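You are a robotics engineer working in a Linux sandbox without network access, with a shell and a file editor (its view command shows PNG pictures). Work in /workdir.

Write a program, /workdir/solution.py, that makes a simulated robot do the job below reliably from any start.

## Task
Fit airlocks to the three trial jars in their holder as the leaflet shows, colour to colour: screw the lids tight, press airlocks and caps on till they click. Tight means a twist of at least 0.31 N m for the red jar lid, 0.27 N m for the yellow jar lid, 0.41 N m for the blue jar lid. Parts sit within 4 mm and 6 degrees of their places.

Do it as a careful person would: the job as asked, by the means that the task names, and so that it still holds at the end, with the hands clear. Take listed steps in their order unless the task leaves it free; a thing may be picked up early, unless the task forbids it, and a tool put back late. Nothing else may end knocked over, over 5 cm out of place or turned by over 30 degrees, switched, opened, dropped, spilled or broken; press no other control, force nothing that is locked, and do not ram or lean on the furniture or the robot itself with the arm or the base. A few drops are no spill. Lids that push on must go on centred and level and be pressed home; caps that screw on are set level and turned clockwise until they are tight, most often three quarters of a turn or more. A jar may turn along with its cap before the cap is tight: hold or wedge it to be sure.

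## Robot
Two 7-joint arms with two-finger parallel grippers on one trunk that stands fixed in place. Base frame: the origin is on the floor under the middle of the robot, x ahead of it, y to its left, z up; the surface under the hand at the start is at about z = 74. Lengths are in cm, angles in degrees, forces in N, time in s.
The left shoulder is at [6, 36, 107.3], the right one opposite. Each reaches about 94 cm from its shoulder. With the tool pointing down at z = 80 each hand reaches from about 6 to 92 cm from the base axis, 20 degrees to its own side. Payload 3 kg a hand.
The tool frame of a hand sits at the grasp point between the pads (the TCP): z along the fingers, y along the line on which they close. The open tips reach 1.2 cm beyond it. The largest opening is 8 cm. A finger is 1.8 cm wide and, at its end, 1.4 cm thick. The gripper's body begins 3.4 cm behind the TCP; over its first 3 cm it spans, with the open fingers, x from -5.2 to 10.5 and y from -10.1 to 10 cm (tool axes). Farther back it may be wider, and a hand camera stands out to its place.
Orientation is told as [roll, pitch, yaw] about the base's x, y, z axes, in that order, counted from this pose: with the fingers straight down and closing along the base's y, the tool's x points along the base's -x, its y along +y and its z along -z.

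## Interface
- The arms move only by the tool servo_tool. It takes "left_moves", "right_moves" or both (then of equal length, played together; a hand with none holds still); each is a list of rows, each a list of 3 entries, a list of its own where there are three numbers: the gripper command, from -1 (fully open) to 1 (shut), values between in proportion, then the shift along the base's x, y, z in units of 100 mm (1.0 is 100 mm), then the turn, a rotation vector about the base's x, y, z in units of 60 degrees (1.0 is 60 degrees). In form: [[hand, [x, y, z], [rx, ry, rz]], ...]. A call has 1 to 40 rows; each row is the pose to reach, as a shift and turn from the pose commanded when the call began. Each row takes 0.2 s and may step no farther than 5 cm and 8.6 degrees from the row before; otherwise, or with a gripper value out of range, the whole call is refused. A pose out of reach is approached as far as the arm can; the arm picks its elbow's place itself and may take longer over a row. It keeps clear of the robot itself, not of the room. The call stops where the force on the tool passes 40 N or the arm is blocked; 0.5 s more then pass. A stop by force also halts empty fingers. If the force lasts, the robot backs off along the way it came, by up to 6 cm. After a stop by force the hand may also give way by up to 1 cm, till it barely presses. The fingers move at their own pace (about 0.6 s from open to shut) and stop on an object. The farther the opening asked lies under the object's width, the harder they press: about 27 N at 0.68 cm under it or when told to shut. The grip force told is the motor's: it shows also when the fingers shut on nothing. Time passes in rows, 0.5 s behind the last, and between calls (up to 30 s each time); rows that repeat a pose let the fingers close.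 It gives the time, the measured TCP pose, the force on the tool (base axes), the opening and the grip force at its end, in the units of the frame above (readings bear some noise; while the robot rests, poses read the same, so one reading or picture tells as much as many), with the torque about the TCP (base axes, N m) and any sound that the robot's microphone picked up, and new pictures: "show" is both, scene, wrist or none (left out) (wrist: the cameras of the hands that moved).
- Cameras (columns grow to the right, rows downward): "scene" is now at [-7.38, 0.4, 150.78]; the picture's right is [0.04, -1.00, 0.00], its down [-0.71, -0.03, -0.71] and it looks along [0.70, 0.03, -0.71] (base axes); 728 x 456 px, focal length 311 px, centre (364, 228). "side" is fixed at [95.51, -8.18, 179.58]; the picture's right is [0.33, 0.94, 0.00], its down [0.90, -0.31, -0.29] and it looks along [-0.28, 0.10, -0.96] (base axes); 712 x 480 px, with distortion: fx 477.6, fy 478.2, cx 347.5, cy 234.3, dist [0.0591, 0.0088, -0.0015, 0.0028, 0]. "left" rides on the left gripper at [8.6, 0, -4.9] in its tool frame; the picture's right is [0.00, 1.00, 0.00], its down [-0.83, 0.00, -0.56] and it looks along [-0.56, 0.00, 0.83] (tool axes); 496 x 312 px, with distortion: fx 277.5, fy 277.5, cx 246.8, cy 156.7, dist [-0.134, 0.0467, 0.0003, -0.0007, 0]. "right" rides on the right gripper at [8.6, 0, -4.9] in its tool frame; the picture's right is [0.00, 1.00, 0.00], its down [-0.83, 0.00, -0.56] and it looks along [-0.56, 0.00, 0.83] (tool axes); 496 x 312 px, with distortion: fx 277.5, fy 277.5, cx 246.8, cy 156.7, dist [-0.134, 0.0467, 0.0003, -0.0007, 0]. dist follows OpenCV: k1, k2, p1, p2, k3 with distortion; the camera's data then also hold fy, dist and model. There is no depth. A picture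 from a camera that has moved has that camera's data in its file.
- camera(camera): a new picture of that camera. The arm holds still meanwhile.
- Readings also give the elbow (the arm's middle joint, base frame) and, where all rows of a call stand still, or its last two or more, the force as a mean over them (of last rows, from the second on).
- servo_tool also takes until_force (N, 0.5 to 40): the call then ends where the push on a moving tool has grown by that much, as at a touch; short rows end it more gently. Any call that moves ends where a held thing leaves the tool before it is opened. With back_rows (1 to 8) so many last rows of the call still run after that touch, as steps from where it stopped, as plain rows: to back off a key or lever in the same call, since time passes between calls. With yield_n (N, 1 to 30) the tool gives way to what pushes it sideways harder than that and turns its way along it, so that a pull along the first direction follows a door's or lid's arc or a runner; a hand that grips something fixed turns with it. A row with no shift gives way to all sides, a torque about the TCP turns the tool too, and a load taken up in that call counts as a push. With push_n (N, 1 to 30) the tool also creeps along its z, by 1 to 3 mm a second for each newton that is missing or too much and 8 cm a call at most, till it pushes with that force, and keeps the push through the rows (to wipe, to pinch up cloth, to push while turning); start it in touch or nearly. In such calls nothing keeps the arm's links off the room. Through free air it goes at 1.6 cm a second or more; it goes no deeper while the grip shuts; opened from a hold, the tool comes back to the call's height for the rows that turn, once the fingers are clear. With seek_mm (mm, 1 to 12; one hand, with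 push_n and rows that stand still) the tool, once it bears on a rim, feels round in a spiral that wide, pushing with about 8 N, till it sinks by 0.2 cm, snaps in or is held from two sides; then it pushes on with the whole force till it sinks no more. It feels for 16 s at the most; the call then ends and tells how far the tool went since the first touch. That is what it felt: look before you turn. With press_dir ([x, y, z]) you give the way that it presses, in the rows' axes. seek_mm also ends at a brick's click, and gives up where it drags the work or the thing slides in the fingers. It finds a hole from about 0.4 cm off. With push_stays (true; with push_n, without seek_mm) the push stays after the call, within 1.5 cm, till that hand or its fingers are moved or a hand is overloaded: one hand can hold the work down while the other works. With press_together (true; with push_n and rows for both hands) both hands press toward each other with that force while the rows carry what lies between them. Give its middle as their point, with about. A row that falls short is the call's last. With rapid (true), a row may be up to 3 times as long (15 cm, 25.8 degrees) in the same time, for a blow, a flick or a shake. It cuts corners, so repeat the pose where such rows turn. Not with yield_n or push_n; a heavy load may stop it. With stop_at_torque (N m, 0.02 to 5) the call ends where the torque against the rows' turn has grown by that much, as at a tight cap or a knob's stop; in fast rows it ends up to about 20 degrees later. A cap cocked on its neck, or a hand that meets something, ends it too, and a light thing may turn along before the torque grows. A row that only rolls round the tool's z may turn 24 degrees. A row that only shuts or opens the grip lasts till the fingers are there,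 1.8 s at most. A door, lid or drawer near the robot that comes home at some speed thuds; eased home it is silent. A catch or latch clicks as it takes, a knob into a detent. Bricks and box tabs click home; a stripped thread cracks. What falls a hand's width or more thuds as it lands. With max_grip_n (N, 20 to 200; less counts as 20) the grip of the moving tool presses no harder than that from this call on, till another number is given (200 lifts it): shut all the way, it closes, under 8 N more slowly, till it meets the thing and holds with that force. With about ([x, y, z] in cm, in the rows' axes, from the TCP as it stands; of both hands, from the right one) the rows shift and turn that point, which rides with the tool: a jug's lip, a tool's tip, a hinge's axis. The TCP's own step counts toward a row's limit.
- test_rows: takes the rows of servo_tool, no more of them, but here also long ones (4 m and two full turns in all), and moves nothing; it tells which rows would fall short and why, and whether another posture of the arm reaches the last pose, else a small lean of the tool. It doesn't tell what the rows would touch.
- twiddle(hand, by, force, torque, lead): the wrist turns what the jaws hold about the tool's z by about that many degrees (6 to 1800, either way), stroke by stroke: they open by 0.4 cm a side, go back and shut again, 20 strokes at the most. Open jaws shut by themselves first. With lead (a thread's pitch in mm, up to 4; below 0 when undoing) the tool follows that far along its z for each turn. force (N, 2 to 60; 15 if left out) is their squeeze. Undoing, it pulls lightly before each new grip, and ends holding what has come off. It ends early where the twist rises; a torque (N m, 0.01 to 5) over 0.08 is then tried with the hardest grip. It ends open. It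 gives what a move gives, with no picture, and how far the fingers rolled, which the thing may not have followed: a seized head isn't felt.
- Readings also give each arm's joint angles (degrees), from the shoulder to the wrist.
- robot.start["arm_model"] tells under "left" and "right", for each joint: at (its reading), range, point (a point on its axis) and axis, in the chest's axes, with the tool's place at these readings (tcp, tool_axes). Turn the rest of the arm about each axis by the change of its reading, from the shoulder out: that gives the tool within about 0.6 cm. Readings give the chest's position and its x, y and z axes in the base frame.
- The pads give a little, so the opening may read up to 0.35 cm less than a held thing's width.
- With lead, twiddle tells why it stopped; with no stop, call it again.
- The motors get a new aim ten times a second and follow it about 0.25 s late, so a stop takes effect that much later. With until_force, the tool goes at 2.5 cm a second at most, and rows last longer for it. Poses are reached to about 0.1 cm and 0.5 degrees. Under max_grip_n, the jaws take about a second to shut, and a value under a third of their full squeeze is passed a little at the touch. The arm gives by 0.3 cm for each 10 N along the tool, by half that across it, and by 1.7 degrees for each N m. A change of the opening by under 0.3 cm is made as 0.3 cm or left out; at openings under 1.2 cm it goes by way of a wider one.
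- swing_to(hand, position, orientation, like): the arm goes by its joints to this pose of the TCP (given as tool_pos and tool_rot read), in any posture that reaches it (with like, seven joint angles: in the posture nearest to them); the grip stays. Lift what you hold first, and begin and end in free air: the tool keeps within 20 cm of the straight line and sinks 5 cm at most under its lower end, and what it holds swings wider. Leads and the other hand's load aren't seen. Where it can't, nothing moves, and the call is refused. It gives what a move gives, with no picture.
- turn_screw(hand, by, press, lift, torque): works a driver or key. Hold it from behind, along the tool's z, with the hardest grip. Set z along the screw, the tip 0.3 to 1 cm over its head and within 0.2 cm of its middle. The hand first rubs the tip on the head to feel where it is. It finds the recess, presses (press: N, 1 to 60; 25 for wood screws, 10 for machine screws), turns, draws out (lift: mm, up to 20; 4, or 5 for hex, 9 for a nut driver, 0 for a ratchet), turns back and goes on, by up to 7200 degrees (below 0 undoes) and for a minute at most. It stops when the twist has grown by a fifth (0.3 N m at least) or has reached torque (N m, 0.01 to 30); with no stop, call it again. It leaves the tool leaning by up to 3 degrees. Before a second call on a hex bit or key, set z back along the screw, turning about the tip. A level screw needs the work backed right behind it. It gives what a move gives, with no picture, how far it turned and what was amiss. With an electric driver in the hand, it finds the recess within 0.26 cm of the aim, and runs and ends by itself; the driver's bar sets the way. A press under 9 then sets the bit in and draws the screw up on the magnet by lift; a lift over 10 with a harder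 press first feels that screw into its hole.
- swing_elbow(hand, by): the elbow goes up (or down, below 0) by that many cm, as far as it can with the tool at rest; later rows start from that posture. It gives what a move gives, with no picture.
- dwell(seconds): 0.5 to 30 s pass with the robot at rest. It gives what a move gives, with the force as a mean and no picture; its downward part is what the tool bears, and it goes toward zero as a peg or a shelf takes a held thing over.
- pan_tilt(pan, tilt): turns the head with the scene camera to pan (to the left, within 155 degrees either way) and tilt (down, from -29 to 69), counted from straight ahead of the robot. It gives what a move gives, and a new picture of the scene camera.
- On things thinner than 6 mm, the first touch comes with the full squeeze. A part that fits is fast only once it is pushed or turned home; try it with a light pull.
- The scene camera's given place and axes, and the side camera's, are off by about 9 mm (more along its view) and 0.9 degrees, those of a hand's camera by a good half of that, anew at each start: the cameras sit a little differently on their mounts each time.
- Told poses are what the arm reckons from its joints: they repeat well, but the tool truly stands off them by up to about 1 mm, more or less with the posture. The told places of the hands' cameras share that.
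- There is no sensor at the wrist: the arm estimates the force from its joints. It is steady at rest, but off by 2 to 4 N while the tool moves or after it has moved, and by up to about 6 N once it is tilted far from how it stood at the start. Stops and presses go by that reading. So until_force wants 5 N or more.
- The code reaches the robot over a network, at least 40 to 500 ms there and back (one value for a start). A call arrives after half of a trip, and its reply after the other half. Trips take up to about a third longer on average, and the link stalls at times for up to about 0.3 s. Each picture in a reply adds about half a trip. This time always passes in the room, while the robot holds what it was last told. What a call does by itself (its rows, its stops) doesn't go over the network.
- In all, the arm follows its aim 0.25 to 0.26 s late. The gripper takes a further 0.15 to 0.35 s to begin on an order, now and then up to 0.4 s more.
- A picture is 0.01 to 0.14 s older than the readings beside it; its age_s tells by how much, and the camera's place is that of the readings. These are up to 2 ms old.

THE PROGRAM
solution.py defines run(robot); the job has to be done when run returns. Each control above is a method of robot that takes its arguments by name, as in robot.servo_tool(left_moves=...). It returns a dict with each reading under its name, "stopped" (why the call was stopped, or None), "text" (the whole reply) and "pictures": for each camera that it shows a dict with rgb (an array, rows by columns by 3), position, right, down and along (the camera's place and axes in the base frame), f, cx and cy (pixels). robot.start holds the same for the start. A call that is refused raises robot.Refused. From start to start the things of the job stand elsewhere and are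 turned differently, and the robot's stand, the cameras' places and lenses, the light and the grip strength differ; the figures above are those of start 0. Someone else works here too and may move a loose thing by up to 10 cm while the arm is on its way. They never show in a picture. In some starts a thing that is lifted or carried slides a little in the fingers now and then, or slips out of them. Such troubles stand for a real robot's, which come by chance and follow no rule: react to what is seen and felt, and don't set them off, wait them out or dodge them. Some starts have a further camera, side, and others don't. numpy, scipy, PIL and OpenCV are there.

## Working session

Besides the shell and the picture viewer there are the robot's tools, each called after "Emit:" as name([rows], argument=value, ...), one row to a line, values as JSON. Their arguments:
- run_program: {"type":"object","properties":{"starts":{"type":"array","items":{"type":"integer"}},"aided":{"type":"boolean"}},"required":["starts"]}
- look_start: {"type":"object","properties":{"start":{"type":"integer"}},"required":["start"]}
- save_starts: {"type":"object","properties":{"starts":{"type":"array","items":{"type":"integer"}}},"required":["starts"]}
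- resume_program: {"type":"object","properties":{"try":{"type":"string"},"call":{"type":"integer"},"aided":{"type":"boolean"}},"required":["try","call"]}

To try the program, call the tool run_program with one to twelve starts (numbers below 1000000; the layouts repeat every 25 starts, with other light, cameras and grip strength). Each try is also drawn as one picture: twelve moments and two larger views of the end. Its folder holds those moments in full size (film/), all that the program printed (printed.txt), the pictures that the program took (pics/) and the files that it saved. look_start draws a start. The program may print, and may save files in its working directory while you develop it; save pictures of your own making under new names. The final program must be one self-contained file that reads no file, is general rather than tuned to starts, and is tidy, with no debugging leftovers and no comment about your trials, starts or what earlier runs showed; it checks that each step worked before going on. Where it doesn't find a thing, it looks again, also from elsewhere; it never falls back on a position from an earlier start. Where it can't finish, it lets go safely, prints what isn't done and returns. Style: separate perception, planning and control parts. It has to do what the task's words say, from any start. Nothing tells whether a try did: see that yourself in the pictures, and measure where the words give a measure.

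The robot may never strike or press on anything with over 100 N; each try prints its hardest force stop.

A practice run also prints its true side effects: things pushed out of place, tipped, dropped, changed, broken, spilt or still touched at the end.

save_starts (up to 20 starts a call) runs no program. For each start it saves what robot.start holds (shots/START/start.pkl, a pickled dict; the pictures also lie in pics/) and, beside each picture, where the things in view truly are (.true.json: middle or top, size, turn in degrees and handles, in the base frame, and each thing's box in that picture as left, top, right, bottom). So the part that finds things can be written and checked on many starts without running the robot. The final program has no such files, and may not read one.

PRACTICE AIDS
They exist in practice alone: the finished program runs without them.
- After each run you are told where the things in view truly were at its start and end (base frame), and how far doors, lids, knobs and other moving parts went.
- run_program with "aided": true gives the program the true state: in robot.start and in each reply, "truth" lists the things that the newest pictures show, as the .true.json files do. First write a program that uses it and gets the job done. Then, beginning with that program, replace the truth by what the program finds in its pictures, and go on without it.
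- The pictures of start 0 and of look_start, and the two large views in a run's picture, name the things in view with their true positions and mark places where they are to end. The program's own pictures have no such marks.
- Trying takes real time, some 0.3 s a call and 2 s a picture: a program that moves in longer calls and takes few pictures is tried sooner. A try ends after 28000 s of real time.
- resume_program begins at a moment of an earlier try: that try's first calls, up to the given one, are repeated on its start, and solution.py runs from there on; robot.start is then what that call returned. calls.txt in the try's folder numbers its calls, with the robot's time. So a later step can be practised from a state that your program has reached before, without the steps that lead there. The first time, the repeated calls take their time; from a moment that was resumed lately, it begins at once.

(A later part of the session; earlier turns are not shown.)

```bash
cd /workdir; cat src/0_base.py src/1_kit.py
```

```text
"""Fits lids, airlocks, floats and caps to three trial jars in their holder.

Lengths are in cm, angles in degrees unless said otherwise, all in the robot's base frame.
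The file runs from geometry and the kit's shapes over perception, planning and control to the job.
"""
import warnings
from collections import Counter
from contextlib import suppress
from copy import copy
from dataclasses import dataclass, field, replace
from functools import cache, cached_property, partial
from itertools import chain, pairwise, product

import cv2
import numpy as np
from scipy.spatial.transform import Rotation as Rot

# ======================================================================== geometry

X, Y, UP = np.eye(3)
TOOL_DOWN = np.diag([-1.0, 1.0, -1.0])
HALF_ROLL = np.diag([-1.0, -1.0, 1.0])


def unit(v):
    v = np.asarray(v, float)
    return v / np.linalg.norm(v, axis=-1, keepdims=True)


def orthonormal(m):
    u, _, vt = np.linalg.svd(m)
    return u @ vt


def turn(axis, degrees):
    """Rotation matrices about an axis."""
    return Rot.from_rotvec(np.multiply.outer(np.radians(degrees), axis)).as_matrix()


def angle_between(a, b):
    return np.degrees(np.arccos(np.clip(np.sum(a * b, -1), -1, 1)))


def bearing(v):
    return np.degrees(np.arctan2(v[1], v[0]))


def shortest_turn(a, b):
    """The rotation that takes one direction to another."""
    return Rot.align_vectors([b], [a])[0].as_matrix()


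def frame_along(axis):
    """Axes whose z is the given direction."""
    x = unit(np.cross(Y if abs(axis[1]) < 0.9 else X, axis))
    return np.column_stack([x, np.cross(axis, x), axis])


def tool_axes(heading, lean=0.0):
    """A tool that points down, its fingers leaning toward the heading, its camera behind them."""
    return turn(UP, heading) @ turn(Y, -lean) @ TOOL_DOWN


def directions(count, lowest=-1.0):
    """Evenly spread unit vectors, from straight up down to the given z."""
    k = np.arange(count)
    z = np.linspace(1, lowest, count)
    return np.column_stack([np.sqrt(1 - z * z) * np.cos(2.4 * k), np.sqrt(1 - z * z) * np.sin(2.4 * k), z])


def grid(*ranges):
    return np.stack(np.meshgrid(*ranges, indexing="ij"), -1).reshape(-1, len(ranges))


def corners(low, high):
    return grid(*zip(low, high)).astype(float)


def circles(profile, count=48):
    """Points on the circles (height, radius) round the z axis."""
    a = np.arange(count) * 2 * np.pi / count
    return np.concatenate([np.column_stack([r * np.cos(a), r * np.sin(a), np.full(count, t)]) for t, r in profile])


def placed(points, positions, rots):
    """The points of a rigid thing, at each of its poses."""
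    return points @ rots.transpose(0, 2, 1) + positions[:, None]


def ramp(value, low, high):
    return np.clip((value - low) / (high - low), 0, 1)


# ======================================================================== shapes

@dataclass(eq=False)
class Shape:
    """Points on a thing's edges. Each is part of its outline when one of its two faces is seen."""
    point: np.ndarray
    tangent: np.ndarray
    faces: np.ndarray
    outward: np.ndarray
    tone: np.ndarray  # how the thing looks inside that edge; "any" for glass and creases, "faint" behind glass

    def __add__(self, other):
        return Shape(*(np.concatenate([a, b]) for a, b in zip(vars(self).values(), vars(other).values())))

    def __getitem__(self, index):
        return Shape(*(values[index] for values in vars(self).values()))

    def moved(self, shift):
        return replace(self, point=self.point + shift)

    def outline(self, centre, rots, eye):
        """For each of the rotations: its index, the outline's points, their normals and tones."""
        rays = ((eye - centre) @ rots)[:, None] - self.point
        seen = np.einsum("mnk,nfk->mnf", rays, self.faces) > 0
        which, k = np.nonzero(seen[..., 0] != seen[..., 1])
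        normal = unit(np.cross(self.tangent[k], rays[which, k]))
        normal *= np.where(np.sum(normal * self.outward[k], 1) < 0, -1, 1)[:, None]
        points, normal = np.einsum("nij,snj->sni", rots[which], np.stack([self.point[k], normal]))
        return which, points + centre, normal, self.tone[k]


def lathe(tone, profile, step=0.4, solid=True):
    """A convex round body from its profile of (height, radius); a sleeve where it isn't solid."""
    def spin(pair, a):
        return np.column_stack([pair[1] * np.cos(a), pair[1] * np.sin(a), np.full(len(a), pair[0])])

    profile = np.array(profile, float)
    slopes = np.diff(profile, axis=0)
    normals = np.vstack([[-solid, 0], unit(slopes[:, ::-1] * [-1, 1]), [solid, 0]])
    pieces = []
    for k, circle in enumerate(profile):
        a = np.linspace(0, 2 * np.pi, max(6, int(2 * np.pi * circle[1] / step)), endpoint=False)
        out = normals[k] + normals[k + 1] if solid else (2 * bool(k) - 1, 0)
        pieces.append((spin(circle, a), spin((0, 1), a + np.pi / 2),
                       np.stack([spin(normals[k], a), spin(normals[k + 1], a)], 1), spin(out, a)))
    a, half = np.arange(32) * np.pi / 16, np.pi / 32
    for start, slope, normal in zip(profile, slopes, normals[1:]):
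        count = int(np.hypot(*slope) / step)
        pieces += [(spin(start + slope * (j + 0.5) / count, a), spin(unit(slope), a),
                    np.stack([spin(normal, a - half), spin(normal, a + half)], 1), spin(normal, a))
                   for j in range(count)]
    point, *rest = map(np.concatenate, zip(*pieces))
    return Shape(point, *rest, np.full(len(point), tone, "U6"))


def crease(height, radius, step=0.4):
    """The rim of an end face: it shows all round wherever that face is seen."""
    point = circles([(height, radius)], int(2 * np.pi * radius / step))
    outward = point * [1, 1, 0] / radius
    faces = np.tile([np.sign(height) * UP, 0 * UP], (len(point), 1, 1))
    return Shape(point, np.cross(UP, outward), faces, outward, np.full(len(point), "any", "U6"))


def block(tone, size, step=1.0):
    """A box about its middle."""
    pieces = []
    for along, first, second in product(range(3), (-1, 1), (-1, 1)):
        tangent, a, b = np.roll(np.eye(3), -along, 0) * [[1], [first], [second]]
        count = max(1, int(size[along] / step))
        pieces += [(((k + 0.5) / count - 0.5) * size * tangent + (a + b) * size / 2, tangent, (a, b), a + b)
                   for k in range(count)]
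    return Shape(*map(np.array, zip(*pieces)), np.full(len(pieces), tone, "U6"))


@dataclass(eq=False)
class Thing:
    shape: Shape
    centre: np.ndarray
    rot: np.ndarray
    rating: float = 0.0

    def world(self, points):
        return points @ self.rot.T + self.centre

    def local(self, points):
        return (points - self.centre) @ self.rot


# ======================================================================== the kit

COLOURS = ("red", "yellow", "blue")
TIGHT = {"red": 0.31, "yellow": 0.27, "blue": 0.41}  # N m
TABLE = 74.0
MAT_SIZE = np.array([25.9, 67.9, 1.0])
HOLDER_SIZE = np.array([10.4, 29.0, 3.6])
RACK_SIZE = np.array([2.8, 14.6, 2.4])
LEAFLET_SIZE = np.array([0.2, 42.0, 29.7])
LEAFLET_LEAN, WALL_BEHIND_LEAFLET = 29.5, 13.5
HOLE_RADIUS, HOLE_DEPTH = 2.94, 2.6
HOLES = {c: np.array([0.7, y, 1.8]) for c, y in zip(COLOURS, (9.5, 0.0, -9.5))}  # in the holder's frame
DOT = -4.4 * X  # from a hole to its colour mark


def holder_shape():
    dots = (lathe(c, ((0, 0.9), (0.01, 0.9))).moved(hole + DOT) for c, hole in HOLES.items())
    return sum(dots, block("wood", HOLDER_SIZE))


@dataclass(frozen=True, eq=False)
class Kind:
    """A round part. Profiles are (height over its middle, radius), as it stands when fitted."""
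    name: str
    profile: tuple
    marks: tuple  # what shows of it: (tone, or None for its colour; profile; whether solid)
    rims: tuple
    patch: float  # the size of its coloured patch
    likely: float  # the rating from which it counts as seen
    anchor: float = 0.0  # the height at which that patch is centred
    hidden: tuple = ()  # the heights at which marks end inside others

    @cache
    def shape(self, colour, step=0.4):
        first, *rest = (lathe(tone or colour, profile, step, solid) for tone, profile, solid in self.marks)
        shape = sum(rest + [crease(*rim, step) for rim in self.rims], first)
        return shape[~np.isin(shape.point[:, 2], self.hidden)]

    @property
    def half(self):
        return self.profile[-1][0]

    @property
    def widest(self):
        return max(radius for _, radius in self.profile)

    def reach_down(self, axis_z):
        """How far its lowest point lies under its middle, by the z of its axis."""
        height, radius = np.transpose(self.profile)
        axis_z = np.asarray(axis_z)[..., None]
        return np.max(radius * np.sqrt(np.clip(1 - axis_z ** 2, 0, 1)) - height * axis_z, -1)


GLASS = ((-5.4, 2.5), (-5.1, 2.8), (3.0, 2.8), (4.0, 2.3), (5.4, 2.3))
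JAR = Kind("jar", GLASS, marks=((None, ((-0.88, 2.84), (1.68, 2.84)), False), ("any", GLASS, True)),
           rims=(), patch=3.5, likely=0.38, anchor=0.4)
LID = Kind("lid", ((-0.95, 2.75), (0.65, 2.75), (0.66, 0.95), (0.95, 0.95)),
           marks=((None, ((-0.85, 2.72), (0.54, 2.72)), True), ("black", ((0.63, 0.945), (0.93, 0.945)), True)),
           rims=((0.56, 2.7),), patch=4.5, likely=0.45)
AIRLOCK = Kind("airlock", ((-3.9, 0.45), (-2.2, 0.45), (-1.7, 1.65), (3.9, 1.65)),
               marks=((None, ((-3.9, 0.31), (-3.6, 0.44), (-2.13, 0.44)), True),
                      (None, ((-2.12, 0.8), (-1.58, 1.62), (-1.34, 1.62)), True),
                      (None, ((-1.34, 1.62), (-1.33, 1.62)), False),
                      ("any", ((-1.34, 1.62), (3.88, 1.62)), True),
                      ("faint", ((-1.34, 0.54), (2.12, 0.54), (2.56, 0.33)), True)),
               rims=(), patch=1.8, likely=0.36, anchor=-1.9, hidden=(-2.13, -1.34))
FLOAT = Kind("float", ((-1.65, 1.05), (1.65, 1.05)), marks=((None, ((-1.6, 1.06), (1.63, 1.06)), True),),
             rims=((1.63, 1.05), (-1.6, 1.02)), patch=1.8, likely=0.5)
CAP = Kind("cap", ((-0.6, 1.95), (0.6, 1.95)), marks=((None, ((-0.56, 1.93), (0.56, 1.93)), True),),
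           rims=((0.57, 1.92),), patch=3.2, likely=0.45)
SEATS = {JAR: 2.8, LID: 8.0, AIRLOCK: 11.0, FLOAT: 12.2, CAP: 14.6}  # fitted middles, over the holder's top
TOUCH = {JAR: 2.6, LID: 1.15, AIRLOCK: 1.85, FLOAT: 4.35, CAP: 0.9}  # how far over its seat a part meets a rim


@dataclass(eq=False)
class Part(Thing):
    kind: Kind = None
    colour: str = None
    upright: float = 0.0  # the evidence that its axis points to its closed end

    @classmethod
    def at(cls, kind, colour, centre, axis):
        return cls(kind.shape(colour), np.array(centre, float), frame_along(unit(axis)), 0.0, kind, colour)

    @property
    def axis(self):
        return self.rot[:, 2]

    @property
    def seen(self):
        return self.rating > self.kind.likely

    def along(self, height):
        return self.centre + height * self.axis

    def distance(self, points):
        """How far the points lie outside of it; below 0 inside."""
        local = self.local(points)
        radius, height = np.hypot(local[..., 0], local[..., 1]), local[..., 2]
        near = np.inf
        for (low, first), (high, second) in pairwise(self.kind.profile):
            out, over = radius - max(first, second), np.maximum(low - height, height - high)
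            near = np.minimum(near, np.where((out > 0) & (over > 0), np.hypot(out, over), np.maximum(out, over)))
        return near

    def hull(self, margin=0.0):
        return self.world(circles([(t + np.sign(t) * margin, r + margin) for t, r in self.kind.profile], 16))

    def flipped(self):
        """End for end, with its colour in the same place."""
        return replace(self, centre=self.along(2 * self.kind.anchor), rot=self.rot * [1, -1, -1], upright=-self.upright)

    def in_tool(self, position, rot):
        return replace(self, centre=(self.centre - position) @ rot, rot=rot.T @ self.rot)

    def in_world(self, position, rot):
        return replace(self, centre=rot @ self.centre + position, rot=rot @ self.rot)

    def __str__(self):
        return f"{self.colour} {self.kind.name}"


# ======================================================================== the hand

# Boxes (low corner, high corner) in the tool frame; a finger's y counts from its pad.
FINGER = np.array([[[-0.9, 0, 0.3], [0.9, 1.6, 1.2]], [[-0.9, 0, -0.9], [0.9, 2.0, 0.3]],
                   [[-1.1, 0, -3.4], [1.1, 2.6, -0.9]]])
PALM = np.array([[[-2.2, -10.1, -7.0], [2.2, 10.1, -3.4]], [[-3.2, -10.3, -14.5], [3.2, 10.3, -7.0]],
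                 [[-5.3, -1.8, -7.6], [-2.2, 1.8, -4.0]], [[7.8, -1.5, -7.8], [11.1, 1.5, -4.2]],
                 [[2.2, -0.8, -8.2], [8.0, 0.8, -6.0]], [[-4.6, -4.6, -20.0], [4.6, 4.6, -10.5]]])
LENS, SIGHT = np.array([8.6, 0, -4.9]), unit([-0.56, 0, 0.83])


def finger_boxes(opening):
    one = FINGER + opening / 2 * Y
    return np.concatenate([one, np.sort(one * [1, -1, 1], axis=1)])


def pad_shape(opening):
    """The tip and the back of each black pad, on the side that faces the camera."""
    tips = [((0.88, side * (opening / 2 + y), 0.93), Y, UP) for side in (-1, 1) for y in np.linspace(0.25, 0.7, 6)]
    backs = [((0.88, side * (opening / 2 + 0.92), z), UP, side * Y) for side in (-1, 1) for z in np.linspace(0, 0.7, 6)]
    point, tangent, outward = map(np.array, zip(*tips, *backs))
    return Shape(point, tangent, np.tile([X, 0 * X], (len(point), 1, 1)), outward, np.full(len(point), "black"))
```

```bash
cd /workdir; cat src/5_room.py src/6_plan.py
```

```text
# ======================================================================== planning: the arms and the room

LINK_RADIUS = 5.8


class Kinematics:
    """Forward and inverse kinematics of one arm, for many poses at once."""

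    def __init__(self, start, side):
        model = start["arm_model"][side]
        chest = np.array(start["chest position"], float)
        axes = np.array(start["chest axes"], float).T
        self.zero = np.radians(model["at"])
        self.low, self.high = np.radians(model["range"]).T
        self.points = np.array(model["point"]) @ axes.T + chest
        self.axes = unit(np.array(model["axis"]) @ axes.T)
        self.tcp = axes @ model["tcp"] + chest
        self.tool = orthonormal(axes @ np.array(model["tool_axes"]).T)
        self.cross = [np.cross(np.eye(3), a) for a in self.axes]
        self.bulge = 1 if side == "right" else -1
        self.wound = self.low[6] + 0.25 if self.axes[6] @ self.tool[:, 2] > 0 else self.high[6] - 0.25  # to screw from

    def forward(self, q):
        """TCP, tool axes, and each joint's point and axis for joint angles q (n x 7)."""
        change = np.atleast_2d(q) - self.zero
        rot = np.tile(np.eye(3), (len(change), 1, 1))
        shift = np.zeros((len(change), 3))
        points, axes = [], []
        for k, (point, axis, cross) in enumerate(zip(self.points, self.axes, self.cross)):
            points.append(rot @ point + shift)
            axes.append(rot @ axis)
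            angle = change[:, k, None, None]
            rot = rot @ (np.eye(3) + np.sin(angle) * cross + (1 - np.cos(angle)) * (cross @ cross))
            shift = points[-1] - rot @ point
        return rot @ self.tcp + shift, rot @ self.tool, np.stack(points, 1), np.stack(axes, 1)

    def links(self, q):
        """The middles of balls of LINK_RADIUS that fill the wrist and the forearm."""
        tcp, tool, points, axes = self.forward(q)
        wrist, bulge, forearm = points[:, 5], 7 * self.bulge * axes[:, 5], -axes[:, 4]
        forearm = forearm * np.sign(np.sum(forearm * (points[:, 3] - wrist), 1, keepdims=True))
        head = tcp - 22 * tool[..., 2]
        return np.stack([head, (head + wrist) / 2, wrist, wrist + bulge, wrist + bulge + 7 * forearm,
                         wrist + bulge / 2 + 14 * forearm, wrist + 21 * forearm, wrist + 28 * forearm], 1)

    def margin(self, q):
        """Degrees left to the nearest joint stop."""
        return np.degrees(np.minimum(q - self.low, self.high - q).min(-1))

    def strain(self, q):
        """How awkward a posture is: joints near their stops, the elbow swung far out or folded, the wrist straight."""
        room = np.degrees(np.minimum(q - self.low, self.high - q))
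        return ((np.clip(1 - room / 35, 0, None) ** 2).sum(-1) + 0.12 * q[..., 2] ** 2
                + ramp(np.degrees(q[..., 3]), 138, 165) + ramp(np.degrees(q[..., 5]), 30, 0) ** 2)

    def track(self, q, pos, rot, steps=30, relax=True):
        """Joint angles near q that reach the poses, and whether they do."""
        q = np.array(q, float)
        for step in range(steps + 1):
            tcp, tool, points, axes = self.forward(q)
            error = np.c_[(pos - tcp) / 30, Rot.from_matrix(rot @ tool.transpose(0, 2, 1)).as_rotvec()]
            if step == steps:
                break
            jac = np.concatenate([np.cross(axes, tcp[:, None] - points) / 30, axes], 2)
            inverse = jac @ np.linalg.inv(jac.transpose(0, 2, 1) @ jac + 2e-3 * np.eye(6))
            move = (inverse @ error[..., None])[..., 0]
            if relax and step < steps - 5:
                zone = np.radians(35)
                ease = np.clip(1 - (q - self.low) / zone, 0, None) - np.clip(1 - (self.high - q) / zone, 0, None)
                ease[:, 2] -= 0.08 * q[:, 2]
                ease[:, 5] += ramp(np.degrees(q[:, 5]), 30, 0)
                move += 0.6 * (ease - (inverse @ (jac.transpose(0, 2, 1) @ ease[..., None]))[..., 0])
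            move *= np.minimum(1, 0.5 / (np.abs(move).max(1, keepdims=True) + 1e-9))
            q = np.clip(q + move, self.low + 0.02, self.high - 0.02)
        return q, (np.linalg.norm(error[:, :3], axis=1) < 0.005) & (np.linalg.norm(error[:, 3:], axis=1) < 0.01)

    def solve(self, pos, rot):
        """The easiest posture for each pose, and its strain (infinite where out of reach)."""
        pos, rot = np.reshape(pos, (-1, 3)), np.reshape(rot, (-1, 3, 3))
        seeds = np.radians([[20, 30, 0, 95, 0, 55, roll] for roll in (-160, -45, 70)])
        n = len(pos)
        q, reached = self.track(np.repeat(seeds, n, 0), np.tile(pos, (3, 1)), np.tile(rot, (3, 1, 1)))
        strain = np.where(reached, self.strain(q), np.inf).reshape(3, n)
        best = strain.argmin(0)
        return q.reshape(3, n, 7)[best, np.arange(n)], strain[best, np.arange(n)]


def surface(boxes, step):
    """Points on the outside of some boxes."""
    clouds = []
    for low, high in boxes:
        cloud = grid(*(np.linspace(a, b, int(np.ceil((b - a) / step)) + 1) for a, b in zip(low, high)))
        clouds.append(cloud[np.any(np.isclose(cloud, low) | np.isclose(cloud, high), 1)])
    return np.concatenate(clouds)


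PALM_POINTS, FINGER_POINTS = surface(PALM, 1.8), surface(FINGER, 0.75)


def finger_points(openings):
    one = FINGER_POINTS + np.multiply.outer(openings, Y)[..., None, :] / 2
    return np.concatenate([one, one * [1, -1, 1]], -2)


def box_distance(thing, size, points):
    x, y, z = np.moveaxis(np.abs(thing.local(points)) - size / 2, -1, 0)
    outside = np.sqrt(np.maximum(x, 0) ** 2 + np.maximum(y, 0) ** 2 + np.maximum(z, 0) ** 2)
    return outside + np.minimum(np.maximum(np.maximum(x, y), z), 0)


class Room:
    """What the hands have to keep clear of: the bench's fixtures and the given parts."""

    def __init__(self, bench, parts):
        self.bench = bench
        self.solids = [(part.hull(), part.distance) for part in parts]
        for thing, size in bench.blocks:
            self.solids.append((thing.world(corners(-size / 2, size / 2)), partial(box_distance, thing, size)))

    def height(self, points):
        """Of the lowest point of each set, over the table and the mat."""
        height = points[..., 2] - TABLE
        low = height < MAT_SIZE[2] + 3
        height -= MAT_SIZE[2] * ~low
        height[low] = np.minimum(height[low], box_distance(self.bench.mat, MAT_SIZE, points[low]))
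        return height.min(-1)

    def leaflet_distance(self, points):
        """The leaflet counts as solid from its face back to the wall."""
        leaflet = self.bench.leaflet
        local, ahead = leaflet.local(points), (points - leaflet.centre) @ unit(leaflet.rot[:, 0] * [1, 1, 0])
        sheet = np.maximum(-local[..., 0], np.abs(local[..., 1]) - LEAFLET_SIZE[1] / 2)
        top = leaflet.world(LEAFLET_SIZE * UP / 2)[2]
        return np.minimum(np.maximum(sheet, points[..., 2] - top) - LEAFLET_SIZE[0], WALL_BEHIND_LEAFLET - ahead)

    def distance(self, points, most):
        """From each set of points to the nearest thing that stands on the table, up to a limit."""
        near, spread = np.minimum(self.leaflet_distance(points), most), np.moveaxis(points, -1, 0).copy()
        low, high = spread.min((1, 2)), spread.max((1, 2))
        for hull, distance in self.solids:
            first, last = hull.min(0) - most, hull.max(0) + most
            if np.all((first < high) & (last > low)):
                close = np.all((spread > first[:, None, None]) & (spread < last[:, None, None]), 0)
                near[close] = np.minimum(near[close], distance(points[close]))
        return near.min(-1)

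    def gap(self, points, most):
        return np.minimum(self.distance(points, most), self.height(points))

    def hand_room(self, positions, rots, openings, most=1.5):
        """How much room the hand has at each pose; below 0 it touches something."""
        fingers, palm = (placed(points, positions, rots) for points in (finger_points(openings), PALM_POINTS))
        room = np.where(self.height(fingers) < 0.1, -np.inf, self.height(palm) - 0.25)
        rest = room > 0
        if rest.any():
            near = np.minimum(self.distance(fingers[rest], most), self.distance(palm[rest], most + 0.3) - 0.3)
            room[rest] = np.minimum(room[rest], near)
        return room

    def link_room(self, kinematics, q, most=3.0):
        return self.gap(kinematics.links(q), most + LINK_RADIUS) - LINK_RADIUS


class UnseenRoom(Room):
    """The room before the first look: all that is lower than a finished stack counts as taken."""

    def __init__(self):
        pass

    def gap(self, points, most):
        return points[..., 2].min(-1) - (TABLE + 18)


# ======================================================================== planning: grasps

SIDES = {"left": 1, "right": -1}
PARKING = {side: np.array([36.0, 56.0 * sign, 108.0]) for side, sign in SIDES.items()}
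HOVER = 2.5  # how far over a rim a part is held to be lined up
SPOTS = {(x, sign * y): cost for sign in (-1, 1) for x, y, cost in (  # to put parts aside, in the holder's frame
    (-1, 27, 0), (8, 27, 0), (-1, 22, 0.1), (8, 21, 0.2), (-15, 28, 0.4), (-15, 19, 0.4), (-16, 9, 0.8), (-17, 37, 1))}


@dataclass(eq=False)
class Grasp:
    """The tool's pose in the frame of a part."""
    offset: np.ndarray
    rot: np.ndarray
    width: float
    cost: float = 0.0
    spread: float = 0.0  # how much wider the jaws have to be to get round the part


def across(kind, height, slant, side=-1, short=0.0, cost=0.0):
    """Jaws across a part, the tool slanted from its axis, the camera toward its top (1) or its foot (-1)."""
    z = -turn(Y, slant) @ UP
    return Grasp(height * UP + short * X, np.column_stack([np.cross(side * Y, z), side * Y, z]), 2 * kind.widest, cost)


def lengthwise(height, short, width, skew, lean, side, cost):
    """Jaws on the two ends of a part, turned from its axis by the skew and leaning about their closing line."""
    axes = turn(X, skew) @ turn(UP, lean) @ np.column_stack([np.cross(side * UP, -X), side * UP, -X])
    return Grasp(height * UP + short * X, axes, width, cost)


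def skewed(grasp, degrees):
    """A grasp with the jaws turned about the tool's z; as they close, they turn the part square."""
    a = np.radians(abs(degrees))
    return replace(grasp, rot=grasp.rot @ turn(UP, degrees), cost=grasp.cost + a * 2.5,
                   spread=grasp.width * (1 / np.cos(a) - 1) + 1.8 * np.tan(a))


def clear_of(kind, grasps):
    body = Part.at(kind, "white", np.zeros(3), UP)
    return [grasp for grasp in grasps if body.distance(PALM_POINTS @ grasp.rot.T + grasp.offset).min() > 0.3]


def slants(most, step):
    return [(slant, side) for slant in np.arange(0, most + 1, step) for side in (-1, 1) if slant or side < 0]


@cache
def fitting_grasps(kind):
    """The ways to hold a part from which it can be fitted; the hand's camera has to see what matters."""
    if kind is JAR:
        found = [across(kind, t, slant, side, 0, slant / 200 + 0.15 * (side > 0) + abs(t - 2.3) / 5)
                 for t in (2.3, 2.8) for slant, side in slants(90, 15)]
    elif kind is AIRLOCK:
        found = [across(kind, t, slant, side, short, abs(slant - 30) / 100 + abs(t - 2.4) / 10 + short / 3)
                 for t in (2.4, 1.0) for slant, side in slants(90, 10) for short in (0, 0.6) if side < 0]
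    elif kind is FLOAT:
        found = [across(kind, t, slant, side, short, slant / 200 + 0.1 * (side > 0) + abs(t - 1.7) / 5 + short / 4)
                 for t in (1.7, 1.2) for slant, side in slants(90, 10) for short in (0, 0.4, 0.7) if slant or not short]
    else:
        found = [across(kind, 1.4 - kind.half, 0)]
    return clear_of(kind, found)


@cache
def moving_grasps(kind):
    """The ways to hold a part that do for getting it out of a tight place."""
    if kind in (LID, CAP):
        return [across(kind, 1.4 - kind.half + slant / 100, slant, side, short, slant / 60 + short / 2)
                for slant, side in slants(40, 10) for short in (0, 0.4)]
    heights = {JAR: (2.3, 0, -2.3, -4.2), AIRLOCK: (3.3, 1.5, -0.8), FLOAT: (1.5, 0.8, 0, -0.8, -1.5)}[kind]
    found = [across(kind, t, slant, side, short, abs(t) / kind.half / 3 + short / 3)
             for t in heights for slant, side in slants(150, 10) for short in (0.3, 0.7)]
    leans = list(product(range(-50, 51, 10), (-1, 1)))
    if kind is AIRLOCK:
        found += [replace(across(kind, -3.4, slant, side, 0.3, 1.0), width=0.9) for slant, side in slants(170, 10) if slant > 60]
        found += [skewed(grasp, degrees) for grasp in found if grasp.offset[0] < 0.5 for degrees in (-25, 25)]
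        found += [lengthwise(0.85, 1.8, 6.1, skew, 0, side, 1.0) for skew in (-8, 0, 8) for side in (-1, 1)]
        found += [replace(lengthwise(0.85, 1.6, 6.1, skew, lean, side, 1.3), spread=0.7) for skew in (-15, 15) for lean, side in leans]
        found += [lengthwise(1.1, 0.5, 6.5, skew, lean, side, 0.8) for skew in (-30, 30) for lean, side in leans]
    if kind is FLOAT:
        found += [lengthwise(0, short, 3.3 + abs(skew) / 35, skew, 0, side, 0.3 + abs(skew) / 40)
                  for short in (0.35, 0.75) for skew in (-20, 0, 20) for side in (-1, 1)]
    return clear_of(kind, found)


@dataclass
class Stance:
    """A pose of the tool at a part, the way back from it, and the arm and the posture that reach it."""
    grasp: Grasp
    position: np.ndarray
    rot: np.ndarray
    back: np.ndarray
    cost: float
    opening: float = 0.0
    side: str = None
    joints: np.ndarray = None


def stack(stances, *names):
    return (np.array([getattr(stance, name) for stance in stances]) for name in names)


def with_room(room, stances):
    """Those stances that the open hand can come down to, each with its opening and the cost of tight room."""
    positions, rots, backs = stack(stances, "position", "rot", "back")
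    widths = np.array([stance.grasp.width + stance.grasp.spread for stance in stances])
    openings, worth = widths.copy(), np.full(len(stances), -np.inf)
    for gap, loss in ((0.35, 0.45), (0.8, 0.0)):
        opening = np.minimum(widths + 2 * gap, 8.0)
        free = np.where(np.isfinite(worth) | (gap < 0.5), np.inf, 0)
        for share, lift in ((0, 0), (0.5, 0), (1, 0), (1, 4), (1, 9)):
            k = np.nonzero(free > 0.03)[0]
            if len(k):
                at = positions[k] + share * backs[k] + lift * UP
                free[k] = np.minimum(free[k], room.hand_room(at, rots[k], opening[k]))
        better = (free > 0.03) & (free - loss > worth)
        openings[better], worth[better] = opening[better], free[better] - loss
    return [replace(stance, opening=opening, cost=stance.cost + 0.4 * (1.5 - free) ** 2)
            for stance, opening, free in zip(stances, openings, worth) if np.isfinite(free)]


def within_reach(side, kinematics, room, stances):
    """Those stances that an arm reaches, each with its posture and the cost of its strain."""
    positions, rots, backs = stack(stances, "position", "rot", "back")
    joints, strain = kinematics.solve(positions, rots)
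    before, reached = kinematics.track(joints, positions + backs, rots, 10, False)
    links = np.minimum(room.link_room(kinematics, joints), room.link_room(kinematics, before))
    margin = np.minimum(kinematics.margin(joints), kinematics.margin(before))
    apart = np.linalg.norm((positions - PARKING[side] * [1, -1, 1])[:, :2], axis=1) > 33
    cramped = ramp(kinematics.links(before)[:, 2, 0], 28, 18)  # the wrist comes near the trunk
    costs = np.where(reached & apart & (links > 0.5) & (margin > 4), strain + 0.1 * (3 - links) + cramped, np.inf)
    return [replace(stance, side=side, joints=q, cost=stance.cost + cost)
            for stance, q, cost in zip(stances, joints, costs) if np.isfinite(cost)]


def best_stance(arms, room, stances, further=lambda stance: 0.0, slack=0.5):
    """A cheap stance that one of the arms can take, counting the cost of what follows from it."""
    stances, best = sorted(stances, key=lambda stance: stance.cost), None
    for first in range(0, len(stances), 200):
        if best and stances[first].cost + slack > best.cost:
            break
        roomy = [stance for stance in with_room(room, stances[first:first + 200]) if not best or stance.cost < best.cost]
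        reached = [stance for arm in arms.items() for stance in within_reach(*arm, room, roomy)] if roomy else []
        for stance in sorted(reached, key=lambda stance: stance.cost):
            if best and stance.cost + slack / 2 > best.cost:
                break
            stance.cost += further(stance)
            if stance.cost < (best.cost if best else np.inf):
                best = stance
    return best


def spun(part, step):
    """The part's axes rolled about its axis, from where x is as steep as it can be."""
    lead = UP if abs(part.axis[2]) < 0.999 else X
    x = unit(lead - part.axis * (part.axis @ lead))
    return np.column_stack([x, np.cross(part.axis, x), part.axis]) @ turn(UP, np.arange(0, 360, step))


def from_above(part, grasps, cost=0.0):
    """The stances at a part that rests on the bench. Jaws that close level are preferred."""
    frames, found = spun(part, 15 if abs(part.axis[2]) > 0.95 else 7.5), []
    for grasp in grasps:
        positions, rots = part.centre + frames @ grasp.offset, frames @ grasp.rot
        lowest = placed(corners(*PALM[0]), positions, rots)[..., 2].min(1)
        found += [Stance(grasp, positions[k], rots[k], -4.5 * rots[k, :, 2], cost + grasp.cost + 3 * rots[k, 2, 1] ** 2)
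                  for k in np.nonzero((rots[:, 2, 2] < -0.45) & (lowest > TABLE + 0.25))[0]]
    return found


def at_seat(seat, grasp):
    """The stances that hold a part at its seat. A float is let go as deep in its cup as the fingers allow."""
    frames, rise = spun(seat, 7.5), 0.0
    positions, rots = seat.centre + frames @ grasp.offset, frames @ grasp.rot
    if seat.kind is FLOAT:
        rim = seat.centre[2] + TOUCH[FLOAT] - FLOAT.half
        rise = max(0.0, rim + 0.35 - placed(finger_points(grasp.width), positions, rots)[..., 2].min())
    return [Stance(grasp, position + rise * UP, rot, (TOUCH[seat.kind] - rise + HOVER) * UP, 0.3 * rise)
            for position, rot in zip(positions, rots) if rise < 3.7]


def set_down(bench, part, grasp):
    """The stances that hold a part just over a free spot, standing or with its top toward the robot."""
    kind, found = part.kind, []
    room = Room(bench, [other for other in bench.parts if other is not part])
    axes = [(UP, 0.0)] * (kind is not AIRLOCK)
    if kind.half > kind.widest:
        axes += [(turn(UP, heading) @ -bench.holder.rot[:, 0], 0.2 + abs(heading) / 150) for heading in range(-135, 181, 45)]
    for (spot, spot_cost), (axis, axis_cost) in product(SPOTS.items(), axes):
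        centre = bench.holder.world(np.r_[spot, 0])
        centre[2] = bench.floors(centre)[0] + kind.reach_down(axis[2]) + 0.4
        there = Part.at(kind, part.colour, centre, axis)
        free = room.distance(there.hull()[None], 8)[0]
        if free > 2.5:
            found += from_above(there, [grasp], spot_cost + axis_cost + ramp(free, 8, 2.5))
    return found


def plan_taking(arms, room, part, grasps, releases):
    """The best stance to take a part with a grasp from which one of its releases can be reached."""
    @cache
    def cost_of_release(grasp, side):
        stance = best_stance({side: arms[side]}, room, releases(grasp))
        return stance.cost if stance else np.inf

    return best_stance(arms, room, from_above(part, grasps), lambda stance: cost_of_release(stance.grasp, stance.side))


def walled_in(arms, bench, part):
    """Whether the stacks will leave no way to take a part by the time its turn comes."""
    kinds = list(SEATS)
    room = Room(bench, [bench.seat(kind, colour) for kind in kinds[:kinds.index(part.kind) + 1] for colour in COLOURS])
    grasps = fitting_grasps(CAP) if part.kind is CAP else moving_grasps(part.kind)
    return best_stance(arms, room, from_above(part, grasps), slack=np.inf) is None


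def viewing_pose(target, rot, distance):
    return target - rot @ (LENS + distance * SIGHT)


def plan_look(arms, room, target, heading, lean, distance):
    """A stance from which a hand's camera looks at a point, about with a heading, a lean and from a distance."""
    stances, open_hand = [], Grasp(np.zeros(3), np.eye(3), 8.0)
    for aside, more, scale in product(range(-40, 41, 20), (-15, 0, 15), (1, 1.25, 1.5)):
        rot = tool_axes(heading + aside, lean + more)
        position = viewing_pose(target, rot, distance * scale)
        sight = target - np.outer(np.arange(4, distance * scale), rot @ SIGHT)
        cost = abs(aside) / 80 + abs(more) / 100 + scale + 2 * (room.gap(sight[None], 1)[0] < 0.7)
        if room.gap(placed(PALM_POINTS, position[None], rot[None]), 2)[0] > 1.5:
            stances.append(Stance(open_hand, position, rot, np.zeros(3), cost))
    return best_stance(arms, room, stances)


# ======================================================================== planning: ways

def raised(kinematics, pose, heights):
    """Postures with the tool straight over a pose (position, rot, joints), at each height or as near as it gets."""
    position, rot, joints = pose
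    above = position + np.outer(np.maximum(heights - position[2], 0), UP)
    q, reached = kinematics.track(np.tile(joints, (len(above), 1)), above, rot, 15, False)
    reached &= kinematics.margin(q) > min(3, kinematics.margin(joints))
    return q[np.maximum.accumulate(np.arange(len(q)) * reached)]


def swings(kinematics, first, last, count):
    """The postures that split a swing so that the tool keeps near the straight line."""
    q = np.linspace(first, last, count + 1)
    positions, rots = kinematics.forward(q)[:2]
    return kinematics.track(q, np.linspace(positions[0], positions[-1], count + 1), rots, 8 * (count > 1), False)[0]


def swing_room(kinematics, room, stops, points):
    """How much room the arm and the points that ride on its tool have in the swings from stop to stop."""
    least = np.inf
    for first, last in pairwise(stops):
        q = np.linspace(first, last, 6 + int(np.abs(last - first).sum() * 5))
        positions, rots = kinematics.forward(q)[:2]
        off = np.linalg.norm(np.cross(positions - positions[0], unit(positions[-1] - positions[0] + 1e-6)), axis=1)
        if off.max() > 15 or positions[[0, -1], 2].min() - positions[:, 2].min() > 4:
            return -np.inf
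        least = min(least, room.gap(placed(points, positions, rots), 3).min(), room.link_room(kinematics, q).min())
    return least


def plan_way(kinematics, room, start, end, points):
    """The postures of a way that rises from one pose, swings across and ends over another; and its room."""
    heights = np.arange(TABLE + 8, TABLE + 45, 4)
    ends, best = list(zip(raised(kinematics, start, heights), raised(kinematics, end, heights))), (None, -np.inf)
    for count, (first, last) in product((1, 2, 4), ends):
        stops = swings(kinematics, first, last, count)
        free = swing_room(kinematics, room, stops, points)
        if free > best[1] + 0.2:
            best = stops, free
        if free > 2.5:
            return stops, free
    return best
```

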